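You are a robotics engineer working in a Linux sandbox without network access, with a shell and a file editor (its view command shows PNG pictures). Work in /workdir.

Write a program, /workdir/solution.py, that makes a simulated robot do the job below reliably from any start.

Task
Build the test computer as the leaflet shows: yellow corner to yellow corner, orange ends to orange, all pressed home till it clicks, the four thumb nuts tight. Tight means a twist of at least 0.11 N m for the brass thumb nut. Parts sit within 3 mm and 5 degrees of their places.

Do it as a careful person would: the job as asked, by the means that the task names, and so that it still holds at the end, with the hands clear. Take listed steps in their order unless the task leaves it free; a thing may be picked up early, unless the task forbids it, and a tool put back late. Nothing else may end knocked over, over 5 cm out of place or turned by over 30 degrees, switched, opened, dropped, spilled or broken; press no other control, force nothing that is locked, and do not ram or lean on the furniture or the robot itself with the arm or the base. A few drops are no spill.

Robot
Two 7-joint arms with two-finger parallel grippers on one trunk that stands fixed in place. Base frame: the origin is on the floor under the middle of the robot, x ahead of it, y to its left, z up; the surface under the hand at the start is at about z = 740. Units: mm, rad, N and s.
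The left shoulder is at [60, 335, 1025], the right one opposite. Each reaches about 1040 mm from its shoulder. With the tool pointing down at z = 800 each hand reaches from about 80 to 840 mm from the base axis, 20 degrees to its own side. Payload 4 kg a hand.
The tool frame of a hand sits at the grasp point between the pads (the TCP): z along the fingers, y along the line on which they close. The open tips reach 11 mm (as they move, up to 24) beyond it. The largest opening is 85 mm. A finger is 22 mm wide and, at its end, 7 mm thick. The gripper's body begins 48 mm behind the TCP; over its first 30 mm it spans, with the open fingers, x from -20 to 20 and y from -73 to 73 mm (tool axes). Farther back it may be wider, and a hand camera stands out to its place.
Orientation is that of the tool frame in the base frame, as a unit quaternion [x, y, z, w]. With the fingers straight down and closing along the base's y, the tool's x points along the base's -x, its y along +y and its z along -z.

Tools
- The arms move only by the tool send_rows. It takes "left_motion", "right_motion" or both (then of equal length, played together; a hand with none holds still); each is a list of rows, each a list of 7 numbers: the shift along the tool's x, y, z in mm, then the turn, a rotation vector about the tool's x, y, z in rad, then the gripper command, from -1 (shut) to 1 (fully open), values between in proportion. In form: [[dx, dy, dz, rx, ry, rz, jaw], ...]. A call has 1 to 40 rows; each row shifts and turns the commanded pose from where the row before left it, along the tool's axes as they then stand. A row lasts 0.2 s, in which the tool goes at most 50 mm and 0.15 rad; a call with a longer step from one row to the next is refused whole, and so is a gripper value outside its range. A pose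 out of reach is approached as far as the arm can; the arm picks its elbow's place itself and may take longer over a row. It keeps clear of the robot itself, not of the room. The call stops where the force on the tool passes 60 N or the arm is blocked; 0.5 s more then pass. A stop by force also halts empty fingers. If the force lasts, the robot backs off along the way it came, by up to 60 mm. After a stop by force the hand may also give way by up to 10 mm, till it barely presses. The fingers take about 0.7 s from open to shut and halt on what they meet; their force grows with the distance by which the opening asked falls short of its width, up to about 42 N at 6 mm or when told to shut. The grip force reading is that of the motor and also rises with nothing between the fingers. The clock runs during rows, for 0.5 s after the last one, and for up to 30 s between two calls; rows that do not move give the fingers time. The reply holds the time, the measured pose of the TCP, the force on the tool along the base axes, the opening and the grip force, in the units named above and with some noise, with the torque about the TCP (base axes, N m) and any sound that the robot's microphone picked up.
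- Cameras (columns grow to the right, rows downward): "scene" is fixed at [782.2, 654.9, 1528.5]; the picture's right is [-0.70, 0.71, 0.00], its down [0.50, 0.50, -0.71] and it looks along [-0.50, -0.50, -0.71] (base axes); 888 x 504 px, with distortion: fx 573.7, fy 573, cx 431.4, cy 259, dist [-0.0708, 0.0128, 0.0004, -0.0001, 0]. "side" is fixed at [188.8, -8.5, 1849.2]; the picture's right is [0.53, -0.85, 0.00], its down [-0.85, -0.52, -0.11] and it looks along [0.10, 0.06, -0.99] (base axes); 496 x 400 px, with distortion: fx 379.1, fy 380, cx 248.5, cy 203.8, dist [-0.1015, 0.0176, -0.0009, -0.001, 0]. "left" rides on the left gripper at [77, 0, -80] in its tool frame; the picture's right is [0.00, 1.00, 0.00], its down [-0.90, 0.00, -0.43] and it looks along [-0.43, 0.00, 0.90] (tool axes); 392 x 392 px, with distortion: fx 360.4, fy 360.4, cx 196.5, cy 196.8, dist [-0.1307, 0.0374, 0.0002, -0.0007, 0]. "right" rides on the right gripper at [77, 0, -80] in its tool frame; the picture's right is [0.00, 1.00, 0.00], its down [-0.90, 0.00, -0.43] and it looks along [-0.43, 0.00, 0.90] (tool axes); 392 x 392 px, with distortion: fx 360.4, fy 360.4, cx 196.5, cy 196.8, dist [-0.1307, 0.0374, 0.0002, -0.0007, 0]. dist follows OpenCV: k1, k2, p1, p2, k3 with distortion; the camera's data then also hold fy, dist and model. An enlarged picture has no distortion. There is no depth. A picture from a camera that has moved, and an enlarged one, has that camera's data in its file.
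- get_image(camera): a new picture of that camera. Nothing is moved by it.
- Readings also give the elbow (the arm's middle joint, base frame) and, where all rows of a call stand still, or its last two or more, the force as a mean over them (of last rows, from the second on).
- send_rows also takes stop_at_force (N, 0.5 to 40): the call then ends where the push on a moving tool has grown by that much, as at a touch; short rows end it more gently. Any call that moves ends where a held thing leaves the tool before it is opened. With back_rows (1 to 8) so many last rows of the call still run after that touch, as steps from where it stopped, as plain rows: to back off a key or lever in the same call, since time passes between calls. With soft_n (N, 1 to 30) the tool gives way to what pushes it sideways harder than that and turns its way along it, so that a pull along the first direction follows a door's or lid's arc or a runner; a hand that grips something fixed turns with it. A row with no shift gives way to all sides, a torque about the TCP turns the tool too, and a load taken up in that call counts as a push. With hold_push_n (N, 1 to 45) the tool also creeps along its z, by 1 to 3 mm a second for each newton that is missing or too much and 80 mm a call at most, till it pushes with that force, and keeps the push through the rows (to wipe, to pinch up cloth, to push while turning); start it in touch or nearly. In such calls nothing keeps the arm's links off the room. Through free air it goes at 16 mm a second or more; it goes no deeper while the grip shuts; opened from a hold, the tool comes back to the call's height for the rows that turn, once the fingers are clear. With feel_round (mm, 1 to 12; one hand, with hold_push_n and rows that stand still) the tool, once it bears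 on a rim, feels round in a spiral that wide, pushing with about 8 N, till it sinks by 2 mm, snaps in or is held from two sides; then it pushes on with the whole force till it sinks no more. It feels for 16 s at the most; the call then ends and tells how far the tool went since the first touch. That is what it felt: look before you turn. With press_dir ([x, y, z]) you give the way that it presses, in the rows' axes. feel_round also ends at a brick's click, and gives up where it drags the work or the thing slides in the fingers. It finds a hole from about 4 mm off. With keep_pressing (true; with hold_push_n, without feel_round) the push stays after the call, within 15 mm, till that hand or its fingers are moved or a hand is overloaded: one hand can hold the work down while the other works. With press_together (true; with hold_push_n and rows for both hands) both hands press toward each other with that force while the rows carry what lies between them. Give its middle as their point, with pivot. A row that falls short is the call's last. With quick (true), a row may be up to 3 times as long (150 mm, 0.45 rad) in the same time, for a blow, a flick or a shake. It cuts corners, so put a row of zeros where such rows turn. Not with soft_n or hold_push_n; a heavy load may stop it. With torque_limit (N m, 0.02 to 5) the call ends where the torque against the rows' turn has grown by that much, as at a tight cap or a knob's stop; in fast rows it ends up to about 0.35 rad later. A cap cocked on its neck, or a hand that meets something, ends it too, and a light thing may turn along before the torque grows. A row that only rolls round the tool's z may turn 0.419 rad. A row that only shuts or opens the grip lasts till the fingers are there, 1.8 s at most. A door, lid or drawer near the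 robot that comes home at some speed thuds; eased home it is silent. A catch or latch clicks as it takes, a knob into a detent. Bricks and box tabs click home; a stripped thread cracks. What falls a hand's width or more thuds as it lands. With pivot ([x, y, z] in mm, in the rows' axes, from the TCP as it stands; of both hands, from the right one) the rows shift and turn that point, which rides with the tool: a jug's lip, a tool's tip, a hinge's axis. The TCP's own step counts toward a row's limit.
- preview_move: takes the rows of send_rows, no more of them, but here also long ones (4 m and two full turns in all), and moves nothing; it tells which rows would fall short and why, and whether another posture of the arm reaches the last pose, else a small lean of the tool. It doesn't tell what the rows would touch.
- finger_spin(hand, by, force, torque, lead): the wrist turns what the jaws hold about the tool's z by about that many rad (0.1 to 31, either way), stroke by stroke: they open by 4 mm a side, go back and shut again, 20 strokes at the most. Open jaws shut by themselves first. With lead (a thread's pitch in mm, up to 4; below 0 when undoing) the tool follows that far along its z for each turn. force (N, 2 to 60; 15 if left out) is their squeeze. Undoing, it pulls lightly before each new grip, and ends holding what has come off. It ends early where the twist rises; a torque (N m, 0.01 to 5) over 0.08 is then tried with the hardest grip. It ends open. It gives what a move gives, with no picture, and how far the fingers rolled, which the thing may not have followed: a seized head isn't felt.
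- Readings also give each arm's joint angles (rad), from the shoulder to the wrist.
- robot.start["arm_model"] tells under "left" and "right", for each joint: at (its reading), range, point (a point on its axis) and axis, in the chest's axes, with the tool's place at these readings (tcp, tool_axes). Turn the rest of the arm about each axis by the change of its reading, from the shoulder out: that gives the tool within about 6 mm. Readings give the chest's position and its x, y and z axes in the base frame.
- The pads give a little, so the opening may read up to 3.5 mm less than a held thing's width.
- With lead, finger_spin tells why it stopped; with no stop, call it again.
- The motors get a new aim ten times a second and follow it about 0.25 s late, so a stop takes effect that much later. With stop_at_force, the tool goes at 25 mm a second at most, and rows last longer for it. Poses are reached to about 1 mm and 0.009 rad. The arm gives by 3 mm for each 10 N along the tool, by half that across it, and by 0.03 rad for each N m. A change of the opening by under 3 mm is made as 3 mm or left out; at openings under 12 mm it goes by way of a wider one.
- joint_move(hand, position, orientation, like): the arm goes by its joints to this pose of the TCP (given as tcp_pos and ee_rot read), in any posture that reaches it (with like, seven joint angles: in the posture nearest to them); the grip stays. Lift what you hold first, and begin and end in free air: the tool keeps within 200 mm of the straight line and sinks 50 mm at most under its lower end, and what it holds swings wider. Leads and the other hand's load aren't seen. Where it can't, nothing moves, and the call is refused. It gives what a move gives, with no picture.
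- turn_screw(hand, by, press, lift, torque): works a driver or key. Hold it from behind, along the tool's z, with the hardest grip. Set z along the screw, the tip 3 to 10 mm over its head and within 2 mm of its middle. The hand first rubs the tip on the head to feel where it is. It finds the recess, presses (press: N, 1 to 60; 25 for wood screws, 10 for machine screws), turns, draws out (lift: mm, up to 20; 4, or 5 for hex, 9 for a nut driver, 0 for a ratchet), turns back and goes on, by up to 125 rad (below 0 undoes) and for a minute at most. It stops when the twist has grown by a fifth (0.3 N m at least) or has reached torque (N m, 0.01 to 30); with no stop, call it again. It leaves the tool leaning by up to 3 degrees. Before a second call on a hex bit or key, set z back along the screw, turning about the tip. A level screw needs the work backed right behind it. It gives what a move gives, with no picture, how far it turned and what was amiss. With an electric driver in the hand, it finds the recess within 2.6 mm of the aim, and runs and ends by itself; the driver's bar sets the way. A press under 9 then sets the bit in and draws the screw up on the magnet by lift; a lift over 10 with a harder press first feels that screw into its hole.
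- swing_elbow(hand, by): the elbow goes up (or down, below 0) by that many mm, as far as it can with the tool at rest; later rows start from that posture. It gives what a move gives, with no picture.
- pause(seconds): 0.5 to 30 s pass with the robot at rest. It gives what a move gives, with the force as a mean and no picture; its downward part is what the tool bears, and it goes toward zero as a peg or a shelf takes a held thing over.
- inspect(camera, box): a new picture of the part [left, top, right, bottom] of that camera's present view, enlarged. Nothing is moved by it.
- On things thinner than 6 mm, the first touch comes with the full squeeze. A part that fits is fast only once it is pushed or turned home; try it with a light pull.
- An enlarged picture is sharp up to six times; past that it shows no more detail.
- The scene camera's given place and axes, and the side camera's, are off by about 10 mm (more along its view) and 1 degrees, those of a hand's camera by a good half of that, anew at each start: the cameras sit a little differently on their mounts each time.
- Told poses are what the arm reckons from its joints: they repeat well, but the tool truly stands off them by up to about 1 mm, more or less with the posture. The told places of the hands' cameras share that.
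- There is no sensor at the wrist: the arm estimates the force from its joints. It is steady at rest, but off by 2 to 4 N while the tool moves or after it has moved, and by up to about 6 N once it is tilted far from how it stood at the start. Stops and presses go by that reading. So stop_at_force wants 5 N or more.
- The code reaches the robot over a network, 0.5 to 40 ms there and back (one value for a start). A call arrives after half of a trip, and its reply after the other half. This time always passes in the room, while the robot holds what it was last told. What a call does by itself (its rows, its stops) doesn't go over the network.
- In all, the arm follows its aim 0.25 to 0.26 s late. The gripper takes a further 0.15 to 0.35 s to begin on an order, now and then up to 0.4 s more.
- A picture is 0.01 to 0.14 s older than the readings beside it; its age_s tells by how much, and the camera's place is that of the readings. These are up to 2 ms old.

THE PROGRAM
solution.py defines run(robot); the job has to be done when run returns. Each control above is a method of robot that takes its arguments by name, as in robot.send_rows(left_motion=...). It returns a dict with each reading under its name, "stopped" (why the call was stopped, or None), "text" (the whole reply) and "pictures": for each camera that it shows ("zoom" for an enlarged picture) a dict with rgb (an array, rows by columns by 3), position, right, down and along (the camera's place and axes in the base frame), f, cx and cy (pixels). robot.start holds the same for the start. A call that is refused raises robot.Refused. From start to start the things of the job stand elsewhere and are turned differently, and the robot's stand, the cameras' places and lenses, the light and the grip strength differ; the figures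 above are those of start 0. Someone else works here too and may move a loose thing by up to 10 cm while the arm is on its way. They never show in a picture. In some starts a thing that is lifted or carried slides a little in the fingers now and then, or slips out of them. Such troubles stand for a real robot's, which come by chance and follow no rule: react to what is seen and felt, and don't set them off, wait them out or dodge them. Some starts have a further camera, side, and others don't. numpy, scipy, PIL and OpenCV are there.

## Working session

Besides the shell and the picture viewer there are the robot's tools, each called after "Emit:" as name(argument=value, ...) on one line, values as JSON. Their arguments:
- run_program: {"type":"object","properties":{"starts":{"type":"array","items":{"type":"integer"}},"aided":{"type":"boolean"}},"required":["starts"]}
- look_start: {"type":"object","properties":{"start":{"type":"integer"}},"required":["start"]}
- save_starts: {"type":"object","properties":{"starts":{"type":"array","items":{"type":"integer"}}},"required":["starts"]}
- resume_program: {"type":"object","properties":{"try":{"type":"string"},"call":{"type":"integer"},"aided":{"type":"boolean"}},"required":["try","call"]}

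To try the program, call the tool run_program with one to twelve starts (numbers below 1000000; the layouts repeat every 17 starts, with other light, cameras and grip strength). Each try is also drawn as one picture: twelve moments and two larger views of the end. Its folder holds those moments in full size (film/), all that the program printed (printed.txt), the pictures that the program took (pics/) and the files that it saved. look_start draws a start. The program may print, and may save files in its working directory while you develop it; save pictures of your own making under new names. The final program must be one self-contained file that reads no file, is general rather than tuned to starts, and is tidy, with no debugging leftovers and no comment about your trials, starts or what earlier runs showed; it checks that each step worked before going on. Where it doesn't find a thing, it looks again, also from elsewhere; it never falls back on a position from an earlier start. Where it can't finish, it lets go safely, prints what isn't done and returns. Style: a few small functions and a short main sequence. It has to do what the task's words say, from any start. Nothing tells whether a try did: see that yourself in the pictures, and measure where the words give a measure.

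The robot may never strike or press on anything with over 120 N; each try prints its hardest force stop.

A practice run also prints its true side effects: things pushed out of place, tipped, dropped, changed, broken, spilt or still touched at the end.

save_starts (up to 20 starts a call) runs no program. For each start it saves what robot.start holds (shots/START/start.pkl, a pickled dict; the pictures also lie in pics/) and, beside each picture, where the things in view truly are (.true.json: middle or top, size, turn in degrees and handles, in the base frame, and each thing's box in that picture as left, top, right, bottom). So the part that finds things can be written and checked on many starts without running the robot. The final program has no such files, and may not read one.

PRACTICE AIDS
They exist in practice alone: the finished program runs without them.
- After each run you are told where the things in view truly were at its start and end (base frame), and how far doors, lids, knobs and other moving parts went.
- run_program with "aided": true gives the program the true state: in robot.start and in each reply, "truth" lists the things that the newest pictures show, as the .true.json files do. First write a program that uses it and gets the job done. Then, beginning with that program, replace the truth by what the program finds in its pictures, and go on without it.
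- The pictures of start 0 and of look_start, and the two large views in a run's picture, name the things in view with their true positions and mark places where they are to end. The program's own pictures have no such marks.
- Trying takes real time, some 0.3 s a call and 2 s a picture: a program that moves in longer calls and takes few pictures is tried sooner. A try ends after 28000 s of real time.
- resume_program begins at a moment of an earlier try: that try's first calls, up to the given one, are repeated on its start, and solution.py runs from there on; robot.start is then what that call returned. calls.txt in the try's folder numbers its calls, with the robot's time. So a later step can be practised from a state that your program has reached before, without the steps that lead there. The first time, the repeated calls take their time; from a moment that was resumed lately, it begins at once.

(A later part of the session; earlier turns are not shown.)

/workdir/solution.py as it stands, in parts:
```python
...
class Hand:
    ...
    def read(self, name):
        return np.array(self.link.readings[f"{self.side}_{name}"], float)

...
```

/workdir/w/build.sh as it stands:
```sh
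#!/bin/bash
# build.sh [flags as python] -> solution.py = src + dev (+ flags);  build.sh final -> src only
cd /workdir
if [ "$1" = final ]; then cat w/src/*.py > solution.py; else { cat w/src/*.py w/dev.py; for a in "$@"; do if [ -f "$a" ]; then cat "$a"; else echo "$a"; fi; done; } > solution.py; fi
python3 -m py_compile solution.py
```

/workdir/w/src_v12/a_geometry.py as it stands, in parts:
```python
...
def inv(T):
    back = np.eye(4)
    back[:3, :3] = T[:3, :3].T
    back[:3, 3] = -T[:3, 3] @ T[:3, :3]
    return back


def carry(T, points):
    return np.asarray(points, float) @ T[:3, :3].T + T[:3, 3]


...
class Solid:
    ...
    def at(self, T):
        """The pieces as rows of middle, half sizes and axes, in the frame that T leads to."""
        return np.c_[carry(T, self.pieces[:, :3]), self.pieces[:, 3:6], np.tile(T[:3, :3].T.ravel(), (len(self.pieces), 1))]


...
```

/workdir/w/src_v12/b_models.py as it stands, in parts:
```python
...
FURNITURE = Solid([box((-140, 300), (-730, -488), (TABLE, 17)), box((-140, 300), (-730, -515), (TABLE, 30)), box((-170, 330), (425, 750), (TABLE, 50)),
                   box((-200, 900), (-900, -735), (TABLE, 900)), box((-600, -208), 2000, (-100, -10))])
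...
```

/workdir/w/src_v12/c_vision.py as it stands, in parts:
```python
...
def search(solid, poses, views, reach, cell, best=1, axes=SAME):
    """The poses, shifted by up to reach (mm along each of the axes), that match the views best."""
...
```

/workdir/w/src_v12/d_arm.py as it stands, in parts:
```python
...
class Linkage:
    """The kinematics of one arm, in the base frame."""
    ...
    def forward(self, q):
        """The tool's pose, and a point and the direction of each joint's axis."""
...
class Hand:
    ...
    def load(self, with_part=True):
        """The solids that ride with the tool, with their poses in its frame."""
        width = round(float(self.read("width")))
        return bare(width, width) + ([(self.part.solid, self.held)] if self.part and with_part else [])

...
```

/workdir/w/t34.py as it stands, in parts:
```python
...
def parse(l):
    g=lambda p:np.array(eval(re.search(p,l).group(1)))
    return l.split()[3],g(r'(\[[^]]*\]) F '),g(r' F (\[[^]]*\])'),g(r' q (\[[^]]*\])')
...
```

```bash
cd /workdir; w/build.sh final; cat > w/unused.py <<'E'
import ast,re,sys,collections
src=open('/workdir/solution.py').read(); t=ast.parse(src)
names=collections.Counter(re.findall(r'[A-Za-z_]\w*',src))
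defs=set()
for n in ast.walk(t):
    if isinstance(n,(ast.FunctionDef,ast.ClassDef)): defs.add(n.name)
    elif isinstance(n,ast.Name) and isinstance(n.ctx,ast.Store): defs.add(n.id)
    elif isinstance(n,ast.Attribute) and isinstance(n.ctx,ast.Store): defs.add(n.attr)
    elif isinstance(n,ast.alias): defs.add(n.asname or n.name)
print('once:',[d for d in defs if names[d]<2])
for f in ast.walk(t):
    if isinstance(f,ast.FunctionDef):
        st={n.id for n in ast.walk(f) if isinstance(n,ast.Name) and isinstance(n.ctx,ast.Store)}|{a.arg for a in f.args.args}
        ld={n.id for n in ast.walk(f) if isinstance(n,ast.Name) and isinstance(n.ctx,ast.Load)}
        u=st-ld-{'_','self'}
        if u: print('unused in',f.name,u)
import builtins
top={n.name for n in t.body if isinstance(n,(ast.FunctionDef,ast.ClassDef))}
alld=defs|{a.arg for f in ast.walk(t) if isinstance(f,(ast.FunctionDef,ast.Lambda)) for a in f.args.args+f.args.kwonlyargs+([f.args.vararg] if f.args.vararg else [])+([f.args.kwarg] if f.args.kwarg else [])}|set(dir(builtins))|{h.name for h in ast.walk(t) if isinstance(h,ast.ExceptHandler)}
print('undefined:',{n.id for n in ast.walk(t) if isinstance(n,ast.Name)}-alld)
print('longest line',max(map(len,src.split('\n'))),'lines',src.count('\n'), 'over140', sum(len(l)>140 for l in src.split('\n')))
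print('long functions',[(f.name,f.end_lineno-f.lineno+1) for f in ast.walk(t) if isinstance(f,ast.FunctionDef) and f.end_lineno-f.lineno>22])
E
python3 w/unused.py; nproc; free -g
```

```text
once: []
unused in colouring {'count'}
undefined: set()
longest line 171 lines 1779 over140 21
long functions [('kit_parts', 39), ('fit', 36), ('recognise', 27)]
2
               total        used        free      shared  buff/cache   available
Mem:               3           0           3           0           0           3
Swap:              0           0           0
```

```bash
cd /workdir; ls runs | tail -12; d=$(ls -d runs/039*3088*); echo $d; grep -n "STOPPED\|TROUBLE\|DEV DROP" $d/log.txt | cut -c1-220 | head -40; grep -n "^\[73[0-9] " $d/raw.txt | cut -c1-420
```

```text
038_start3068
038_start3069
038_start3072
038_start3076
039_start3080
039_start3082
039_start3083
039_start3084
039_start3086
039_start3087
039_start3088
039_start3089
runs/039_start3088
49:[292 377 c52]   DEV DROP memory module [  89.8 -203.   115.4] tilt 0 5 of 22
50:[292 377 c52]   TROUBLE dev_drop dev drop
62:[363 509 c64]   DEV DROP memory module [-4.3 64.9 25.3] tilt 1 9 of 12
63:[363 509 c64]   TROUBLE dev_drop dev drop
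75:[433 638 c101]   TROUBLE grasp the fingers missed the memory module
100:[527 798 c121]   DEV DROP memory module [ 102.9 -168.6  108.8] tilt 0 8 of 25
101:[527 798 c121]   TROUBLE dev_drop dev drop
113:[589 924 c147]   TROUBLE grasp the fingers missed the memory module
119:[618 981 c159]   TROUBLE grasp the fingers missed the memory module
140:[734 1220 c212]     STOPPED send_rows stopped in row 17 (right hand): the held thing left the tool; the commanded pose is now the measured one
141:[735 1222 c212]   TROUBLE send the memory module has left the fingers
142:[737 1229 c212]     STOPPED send_rows stopped in row 9 (right hand): the arm was blocked (upper arm on something outside); the commanded pose is now the measured one
143:[738 1231 c212]   TROUBLE cross the right arm was stopped: stopped in row 9 (right hand): the arm was blocked (upper arm on something outside); the commanded pose is now the measured one
184:[1092 1888 c376]   DEV DROP memory module [-13.1 -56.5  82. ] tilt 27 3 of 11
185:[1092 1888 c376]   TROUBLE dev_drop dev drop
564:[730 1212.6] send_rows r 1  [579.0, -49.4, 775.8] F [1.8, -0.9, 2.7] M [0.05, 0.21, -0.07] w 35.3 35.9 q [0.494, 0.935, 0.003, 1.283, -0.007, 0.923, -0.433] right joints allow a turn about the tool's z of: [3.142, -4.189]
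565:[731 1214.3] send_rows r 6  [578.7, -49.5, 782.5] F [1.2, -1.6, 0.6] M [0.16, 0.05, -0.01] w 35.3 35.6 q [0.494, 0.925, 0.003, 1.281, -0.007, 0.934, -0.433] right joints allow a turn about the tool's z of: [3.142, -4.189]
566:[732 1215.5] send_rows r 3 {'stop_at_force': 25} [579.2, -49.2, 789.5] F [0.4, -0.4, 0.2] M [-0.01, -0.08, -0.16] w 35.3 35.4 q [0.494, 0.915, 0.003, 1.274, -0.007, 0.949, -0.433] right joints allow a turn about the tool's z of: [3.142, -4.014]
567:[733 1216.6] send_rows r 3  [578.7, -49.5, 822.2] F [0.7, -0.5, 0.1] M [-0.03, -0.15, 0.02] w 35.3 35.9 q [0.494, 0.869, 0.003, 1.253, -0.005, 1.018, -0.435] right joints allow a turn about the tool's z of: [3.142, -4.014]
568:[734 1220.4] send_rows r 17  [475.8, -33.7, 909.3] F [0.7, -1.4, 0.2] M [-0.19, -0.11, 0.02] w 24.1 0.0 q [-0.243, 0.581, -0.873, 2.162, -0.873, -0.077, 0.23] right joints allow a turn about the tool's z of: [4.014, -5.236] stopped in row 17 (right hand): the held thing left the tool; the commanded pose is now the measured one
569:[735 1222.4] pause r 0 {'seconds': 1.5} [475.7, -33.5, 909.6] F [1.4, -0.9, -0.3] M [-0.19, -0.04, 0.06] w 0.0 29.0 q [-0.241, 0.579, -0.873, 2.162, -0.874, -0.075, 0.229]
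570:[736 1227.3] swing_elbow r 0 {'hand': 'right', 'by': 300} [475.6, -33.5, 909.5] F [0.3, -0.9, 1.1] M [-0.2, -0.17, -0.01] w 0.0 28.7 q [-0.122, 0.511, -0.688, 2.166, 0.939, -0.077, -1.614] right hand out of reach, approached as far as the arm can: row 1
571:[737 1229.4] send_rows r 19  [513.9, -122.0, 954.6] F [0.9, -0.6, 0.0] M [-0.05, -0.19, -0.09] w 0.0 28.5 q [-0.714, 0.829, -1.435, 1.976, 0.96, 0.581, -1.169] right joints allow a turn about the tool's z of: [3.491, -4.538] the right upper arm leant on something, up to 28 N stops so far: 1 stopped in row 9 (right hand): the arm was blocked (upper arm on something outside); the commanded pose is now the measured 
572:[738 1230.8] send_rows r 4  [512.7, -121.2, 954.8] F [0.7, 0.0, 0.7] M [-0.15, -0.17, -0.1] w 0.0 28.7 q [-0.716, 0.829, -1.436, 1.977, 0.958, 0.583, -1.169] right joints allow a turn about the tool's z of: [3.491, -4.538] the right upper arm leant on something, up to 14 N stops so far: 1
573:[739 1235.3] swing_elbow r 0 {'hand': 'right', 'by': 300} [512.9, -122.5, 953.5] F [1.9, -0.1, 0.8] M [-0.16, 0.02, -0.01] w 0.0 29.0 q [-0.127, 0.358, -0.347, 1.997, -0.759, 0.499, 0.393] right hand out of reach, approached as far as the arm can: row 1 the right upper arm leant on something, up to 15 N stops so far: 1
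```

```bash
cd /workdir; for d in runs/03[3-9]_*; do n=$(grep -c "leant" $d/raw.txt 2>/dev/null); m=$(grep -o " q \[[^]]*\]" $d/raw.txt | python3 -c "
import sys,numpy as np
q=np.array([eval(l[3:]) for l in sys.stdin])
print('maxq2 %.2f n>0.9: %d minq5 %.2f'%(np.abs(q[:,2]).max(),(np.abs(q[:,2])>0.9).sum(),q[:,5].min()))"); echo "$d leant=$n $m"; done; sed -n 125,142p runs/039_start3088/log.txt | cut -c1-250
```

```text
runs/033_start1023 leant=0 maxq2 0.53 n>0.9: 0 minq5 0.84
runs/034_start1023 leant=0 maxq2 0.57 n>0.9: 0 minq5 0.65
runs/035_start1020 leant=0 maxq2 1.25 n>0.9: 52 minq5 0.31
runs/035_start1021 leant=0 maxq2 1.54 n>0.9: 59 minq5 0.01
runs/035_start1022 leant=0 maxq2 1.51 n>0.9: 60 minq5 0.26
runs/035_start1024 leant=0 maxq2 1.22 n>0.9: 67 minq5 0.27
runs/035_start1025 leant=0 maxq2 1.21 n>0.9: 62 minq5 0.32
runs/035_start1026 leant=0 maxq2 1.22 n>0.9: 70 minq5 0.03
runs/035_start1028 leant=0 maxq2 1.56 n>0.9: 75 minq5 0.05
runs/035_start1029 leant=0 maxq2 1.40 n>0.9: 59 minq5 -0.17
runs/035_start1035 leant=0 maxq2 1.43 n>0.9: 74 minq5 0.21
runs/036_start1030 leant=0 maxq2 1.20 n>0.9: 72 minq5 0.05
runs/036_start1031 leant=0 maxq2 2.00 n>0.9: 49 minq5 -0.40
runs/036_start1032 leant=0 maxq2 1.20 n>0.9: 55 minq5 -1.39
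runs/036_start1036 leant=0 maxq2 1.52 n>0.9: 61 minq5 0.06
runs/036_start1040 leant=0 maxq2 1.25 n>0.9: 43 minq5 0.26
runs/036_start1044 leant=0 maxq2 1.58 n>0.9: 58 minq5 0.32
runs/036_start1050 leant=0 maxq2 2.12 n>0.9: 61 minq5 0.26
runs/036_start1051 leant=0 maxq2 1.59 n>0.9: 66 minq5 0.25
runs/036_start1060 leant=0 maxq2 1.24 n>0.9: 49 minq5 0.32
runs/037_start1037 leant=0 maxq2 1.49 n>0.9: 55 minq5 0.37
runs/037_start1039 leant=0 maxq2 1.58 n>0.9: 90 minq5 0.26
runs/037_start1041 leant=0 maxq2 1.41 n>0.9: 59 minq5 0.28
runs/037_start1042 leant=0 maxq2 1.24 n>0.9: 62 minq5 0.32
runs/037_start1043 leant=0 maxq2 1.26 n>0.9: 57 minq5 0.20
runs/037_start1046 leant=0 maxq2 1.06 n>0.9: 55 minq5 -1.73
runs/037_start1047 leant=0 maxq2 1.31 n>0.9: 65 minq5 0.06
runs/037_start1049 leant=0 maxq2 1.17 n>0.9: 56 minq5 -1.40
runs/037_start1052 leant=0 maxq2 1.28 n>0.9: 67 minq5 0.27
runs/038_start3060 leant=0 maxq2 0.89 n>0.9: 0 minq5 0.08
runs/038_start3061 leant=0 maxq2 2.36 n>0.9: 11 minq5 0.25
runs/038_start3062 leant=0 maxq2 1.51 n>0.9: 7 minq5 0.34
runs/038_start3063 leant=0 maxq2 1.01 n>0.9: 4 minq5 0.50
runs/038_start3064 leant=0 maxq2 1.06 n>0.9: 13 minq5 0.22
runs/038_start3066 leant=0 maxq2 0.97 n>0.9: 4 minq5 0.28
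runs/038_start3068 leant=0 maxq2 1.35 n>0.9: 10 minq5 0.26
runs/038_start3069 leant=0 maxq2 1.02 n>0.9: 2 minq5 0.39
runs/038_start3072 leant=0 maxq2 0.87 n>0.9: 0 minq5 0.18
runs/038_start3076 leant=0 maxq2 1.67 n>0.9: 13 minq5 -0.45
runs/039_start3080 leant=0 maxq2 0.90 n>0.9: 1 minq5 0.42
runs/039_start3082 leant=0 maxq2 1.07 n>0.9: 5 minq5 0.34
runs/039_start3083 leant=0 maxq2 1.09 n>0.9: 7 minq5 0.45
runs/039_start3084 leant=0 maxq2 1.78 n>0.9: 9 minq5 0.41
runs/039_start3086 leant=0 maxq2 0.85 n>0.9: 0 minq5 0.68
runs/039_start3087 leant=0 maxq2 1.01 n>0.9: 1 minq5 0.50
runs/039_start3088 leant=3 maxq2 1.44 n>0.9: 10 minq5 -0.08
runs/039_start3089 leant=0 maxq2 0.77 n>0.9: 0 minq5 0.78
[646 1045 c174]     feel nudge 12 False short by [ 0.2 -1.3  0.7] F [ 3.4 -1.1  4. ]
[656 1057 c174] confirm cooler fan LOST 0.34
[666 1071 c183]   recognise cooler fan None 0 [  55. -310.] 3 views 0.4 L 0.6 [  55.5 -291.5  -24.3] tilt 23 mid [ 451.5 -190.   792.2]
[666 1071 c183]   watch
[678 1099 c189]   recognise memory module None 0 [  15. -192.] 3 views 0.14 L 0.6 [ -16.  -145.   -26.5] tilt 95 mid [380.2 -45.2 751.1]
[684 1115 c189]   changes 508 684 [(875, 62.0, -150.0)]
[695 1129 c195]   recognise memory module None 875 [  62. -150.] 3 views 0.84 L 1 [ 103.8 -185.9  -26.6] tilt 88 mid [497.9 -51.3 753.1]
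[695 1129 c202]   plan memory module [ 103.8 -185.9  -26.6] tilt 88 DETOUR slant 0 DRAG left [ 128.8 -185.8  -26.6] tilt 88
[702 1157 c202]     feel nudge 7 False short by [-0.9 -0.1 -0.3] F [2.1 1.1 2.2]
[703 1159 c202]     feel nudge 12 False short by [ 1.1  0.2 -0.3] F [-1.3  0.5  0.7]
[708 1169 c202]   watch
[719 1184 c208]   recognise memory module None 0 [ 111. -173.] 3 views 0.83 L 1 [ 120.7 -186.6  -26.1] tilt 89 mid [515.6 -52.  753.1]
[719 1184 c212]   plan memory module [ 120.7 -186.6  -26.1] tilt 89 ready slant 1 right cost 66.8 w 35 open 44/47 slant at goal 41 left cost 7.6 w 6 open 15/15 slant at goal 1
[725 1205 c212]   refit grasp MEMORY moved [ 0.6 -0.7  0. ] [-0.4  0.   0.1] score 0.71
[730 1213 c212]   grasped memory module width 35.3 of 35.0
[734 1220 c212]     STOPPED send_rows stopped in row 17 (right hand): the held thing left the tool; the commanded pose is now the measured one
[735 1222 c212]   TROUBLE send the memory module has left the fingers
[737 1229 c212]     STOPPED send_rows stopped in row 9 (right hand): the arm was blocked (upper arm on something outside); the commanded pose is now the measured one
```

```bash
cd /workdir; cat > w/t60.py <<'E'
import sys,glob,re,pickle,gzip,numpy as np
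exec(''.join(open(f).read() for f in sorted(glob.glob('/workdir/w/src/*.py'))))
for d in sorted(glob.glob('/workdir/runs/03[5-7]_*'))+['/workdir/runs/039_start3088']:
    st=pickle.load(gzip.open(sorted(glob.glob(d+'/state_*.pkl'))[0],'rb'))
    arms={s[0]:Linkage(st['start'],s) for s in ('left','right')}
    F=FURNITURE.at(st['frame'])[3:4]
    out=[]
    for l in open(d+'/raw.txt'):
        m=re.match(r'\[(\d+) \S+ (\w+) (.) .* q (\[[^]]*\])',l)
        if m and m[3]=='r':
            q=np.array(eval(m[4])); _,p,_=arms['r'].forward(q)
            out.append((round(float(carry(inv(st['frame']),p[3])[1])),int(m[1]),m[2],round(q[2],2)))
    out.sort(); print(d[-13:],np.round(st['frame'][:2,3]),out[:3])
E
python3 w/t60.py
```

```text
035_start1020 [398. 117.] [(-534, 4, 'send_rows', np.float64(-1.04)), (-498, 647, 'send_rows', np.float64(-0.58)), (-486, 646, 'send_rows', np.float64(-0.58))]
035_start1021 [399.  17.] [(-500, 4, 'send_rows', np.float64(-1.31)), (-462, 853, 'send_rows', np.float64(-0.07)), (-461, 852, 'send_rows', np.float64(-0.07))]
035_start1022 [397.  17.] [(-538, 919, 'send_rows', np.float64(-1.18)), (-528, 4, 'send_rows', np.float64(-1.51)), (-515, 918, 'send_rows', np.float64(-1.14))]
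035_start1024 [398. -32.] [(-407, 42, 'send_rows', np.float64(-0.04)), (-407, 43, 'send_rows', np.float64(-0.04)), (-391, 846, 'send_rows', np.float64(-0.02))]
035_start1025 [398. -33.] [(-398, 524, 'swing_elbow', np.float64(0.1)), (-365, 525, 'send_rows', np.float64(-0.41)), (-364, 749, 'send_rows', np.float64(0.23))]
035_start1026 [398. -33.] [(-400, 39, 'send_rows', np.float64(0.02)), (-400, 40, 'send_rows', np.float64(0.02)), (-379, 36, 'send_rows', np.float64(-0.0))]
035_start1028 [398.  17.] [(-537, 7, 'send_rows', np.float64(-1.53)), (-474, 788, 'send_rows', np.float64(-0.17)), (-473, 790, 'send_rows', np.float64(-0.17))]
035_start1029 [ 548. -233.] [(-361, 543, 'send_rows', np.float64(-0.05)), (-361, 544, 'send_rows', np.float64(-0.05)), (-360, 542, 'send_rows', np.float64(-0.05))]
035_start1035 [399. -32.] [(-525, 1300, 'send_rows', np.float64(-1.36)), (-494, 1299, 'send_rows', np.float64(-1.28)), (-484, 1275, 'send_rows', np.float64(-1.26))]
036_start1030 [398.  17.] [(-445, 522, 'send_rows', np.float64(-0.04)), (-445, 523, 'send_rows', np.float64(-0.04)), (-443, 521, 'send_rows', np.float64(-0.02))]
036_start1031 [399. 117.] [(-500, 4, 'send_rows', np.float64(-0.86)), (-483, 162, 'send_rows', np.float64(0.04)), (-483, 163, 'send_rows', np.float64(0.04))]
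036_start1032 [ 549. -333.] [(-357, 702, 'send_rows', np.float64(-0.04)), (-357, 703, 'send_rows', np.float64(-0.03)), (-357, 704, 'send_rows', np.float64(-0.03))]
036_start1036 [398. -83.] [(-416, 1107, 'send_rows', np.float64(-1.52)), (-415, 1106, 'send_rows', np.float64(-1.52)), (-415, 1108, 'send_rows', np.float64(-1.52))]
036_start1040 [399. 117.] [(-530, 697, 'send_rows', np.float64(0.06)), (-529, 698, 'send_rows', np.float64(0.06)), (-528, 699, 'send_rows', np.float64(0.06))]
036_start1044 [398.  17.] [(-503, 840, 'send_rows', np.float64(-0.62)), (-487, 839, 'send_rows', np.float64(-0.64)), (-482, 816, 'send_rows', np.float64(-0.65))]
036_start1050 [398.  18.] [(-572, 4, 'send_rows', np.float64(1.35)), (-483, 634, 'send_rows', np.float64(-0.82)), (-470, 633, 'send_rows', np.float64(-0.82))]
036_start1051 [397.  17.] [(-552, 4, 'send_rows', np.float64(-1.59)), (-407, 48, 'send_rows', np.float64(0.01)), (-407, 49, 'send_rows', np.float64(0.01))]
036_start1060 [398. -32.] [(-457, 847, 'send_rows', np.float64(-0.55)), (-457, 848, 'send_rows', np.float64(-0.56)), (-457, 849, 'send_rows', np.float64(-0.56))]
037_start1037 [398. 116.] [(-515, 726, 'send_rows', np.float64(-0.7)), (-503, 725, 'send_rows', np.float64(-0.7)), (-499, 700, 'send_rows', np.float64(-0.7))]
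037_start1039 [398.  17.] [(-543, 4, 'send_rows', np.float64(-1.55)), (-529, 986, 'send_rows', np.float64(-1.13)), (-509, 985, 'send_rows', np.float64(-1.1))]
037_start1041 [398. -32.] [(-369, 865, 'send_rows', np.float64(0.04)), (-369, 866, 'send_rows', np.float64(0.04)), (-368, 42, 'send_rows', np.float64(0.12))]
037_start1042 [398. -33.] [(-389, 45, 'send_rows', np.float64(-0.05)), (-389, 46, 'send_rows', np.float64(-0.05)), (-379, 44, 'swing_elbow', np.float64(0.18))]
037_start1043 [398. -33.] [(-369, 43, 'send_rows', np.float64(0.1)), (-369, 44, 'send_rows', np.float64(0.1)), (-365, 40, 'send_rows', np.float64(0.33))]
037_start1046 [ 548. -233.] [(-368, 542, 'send_rows', np.float64(-0.1)), (-367, 543, 'send_rows', np.float64(-0.1)), (-367, 544, 'send_rows', np.float64(-0.1))]
037_start1047 [398.  17.] [(-445, 606, 'send_rows', np.float64(-0.05)), (-445, 607, 'send_rows', np.float64(-0.05)), (-445, 608, 'send_rows', np.float64(-0.05))]
037_start1049 [ 547. -333.] [(-309, 543, 'send_rows', np.float64(-0.08)), (-307, 540, 'send_rows', np.float64(-0.07)), (-307, 542, 'send_rows', np.float64(-0.07))]
037_start1052 [399. -33.] [(-491, 1150, 'send_rows', np.float64(-1.19)), (-471, 1149, 'send_rows', np.float64(-1.16)), (-467, 679, 'send_rows', np.float64(-0.29))]
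039_start3088 [396. 117.] [(-656, 737, 'send_rows', np.float64(-1.44)), (-656, 738, 'send_rows', np.float64(-1.44)), (-582, 341, 'send_rows', np.float64(0.57))]
```

```bash
cd /workdir; cat > w/t61.py <<'E'
import glob,re,numpy as np
tot=0;bad=[]
for d in sorted(glob.glob('/workdir/runs/03[5-9]_*')):
    L=open(d+'/raw.txt').read().split('\n')
    for i,l in enumerate(L):
        m=re.match(r'\[(\d+) \S+ swing_elbow (.) .* q (\[[^]]*\])(.*)',l)
        if m:
            tot+=1;q=np.array(eval(m[3]))
            if abs(q[2])>0.5:
                n=re.search(r'(\d+) +\[.* q (\[[^]]*\])',L[i+1])
                bad.append((d[-13:],m[1],q[[2,4,5,6]].tolist(),n and eval(n[2])[2],m[4][:40]))
print(tot,len(bad))
for b in bad[:25]: print(b)
E
python3 w/t61.py
```

```text
1505 836
('035_start1020', '8', [-0.534, 0.204, 1.358, 2.717], -0.183, ' right hand out of reach, approached as ')
('035_start1020', '10', [-0.531, 0.227, 1.236, 2.691], -0.161, ' left hand out of reach, approached as f')
('035_start1020', '21', [0.571, -0.293, 1.173, -1.534], 0.501, ' left hand out of reach, approached as f')
('035_start1020', '32', [0.824, -0.098, 1.11, -2.077], 0.721, ' left hand out of reach, approached as f')
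('035_start1020', '36', [0.546, -0.339, 1.443, -0.815], 0.438, ' left hand out of reach, approached as f')
('035_start1020', '41', [-0.545, 0.072, 0.845, 2.731], -0.314, ' right hand out of reach, approached as ')
('035_start1020', '93', [0.51, -0.023, 1.442, -2.44], 0.056, ' right hand out of reach, approached as ')
('035_start1020', '188', [0.539, -0.023, 1.44, -1.845], 0.031, ' left hand out of reach, approached as f')
('035_start1020', '236', [0.639, -0.307, 0.93, -0.681], 0.168, ' left hand out of reach, approached as f')
('035_start1020', '475', [0.51, -0.058, 1.457, -2.538], 0.859, ' left hand out of reach, approached as f')
('035_start1020', '504', [0.855, -0.033, 1.438, -2.445], 0.415, ' left hand out of reach, approached as f')
('035_start1020', '550', [0.503, -0.017, 1.443, -0.049], 0.141, ' left hand out of reach, approached as f')
('035_start1020', '569', [0.915, -0.037, 1.44, -1.833], 0.667, ' right hand out of reach, approached as ')
('035_start1020', '604', [0.525, -0.019, 1.443, -0.054], 0.072, ' left hand out of reach, approached as f')
('035_start1020', '636', [0.593, -0.447, 0.651, -2.178], 0.192, ' left hand out of reach, approached as f')
('035_start1020', '771', [0.555, -0.023, 1.449, 1.035], 0.354, ' left hand out of reach, approached as f')
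('035_start1020', '813', [0.665, -0.023, 1.438, -2.456], 0.559, ' left hand out of reach, approached as f')
('035_start1020', '817', [0.559, -0.37, 0.782, -1.953], 0.309, ' left hand out of reach, approached as f')
('035_start1020', '900', [0.668, -0.023, 1.442, -2.463], 0.354, ' right hand out of reach, approached as ')
('035_start1020', '961', [0.599, -0.024, 1.44, -2.244], 0.314, ' right hand out of reach, approached as ')
('035_start1021', '17', [0.675, -0.288, 1.117, -1.803], 0.988, ' left hand out of reach, approached as f')
('035_start1021', '30', [0.986, -0.04, 1.443, -1.733], 0.682, ' left hand out of reach, approached as f')
('035_start1021', '42', [0.538, -0.154, 0.881, -2.215], 0.476, ' right hand out of reach, approached as ')
('035_start1021', '73', [0.51, -0.168, 1.162, -1.939], 0.365, ' right hand out of reach, approached as ')
('035_start1021', '86', [0.578, -0.337, 1.319, -1.578], 0.202, ' right hand out of reach, approached as ')
```

```bash
cd /workdir; python3 - <<'E'
p='/workdir/w/src/a_geometry.py'
s=open(p).read()
if not s.startswith('"""'):
    s='"""Build the test computer: find each part by fitting its shape to the hand cameras\' pictures, seat it and make it fast."""\n'+s
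    open(p,'w').write(s)
E
w/build.sh final; head -5 solution.py; tail -20 solution.py; cp solution.py w/final_v12.py
```

```text
"""Build the test computer: find each part by fitting its shape to the hand cameras' pictures, seat it and make it fast."""
import collections
import contextlib
import functools
import itertools
        overlook(bench)
    raise Trouble(f"the {part.name} could not be mounted")


def run(robot):
    bench = Bench(robot)
    try:
        for hand in bench.hands:
            calibrate(hand)
        find_kit(bench)
        find_leaflet(bench)
        take_stock(bench)
        for part in bench.parts:
            build_in(bench, part)
        print("The computer is built.")
    except Trouble as trouble:
        print(f"Stopped: {trouble}. Not mounted: {', '.join(part.name for part in bench.parts if not part.seated)}.")
    for hand in bench.hands:
        with contextlib.suppress(Trouble):
            park(bench, hand)
```

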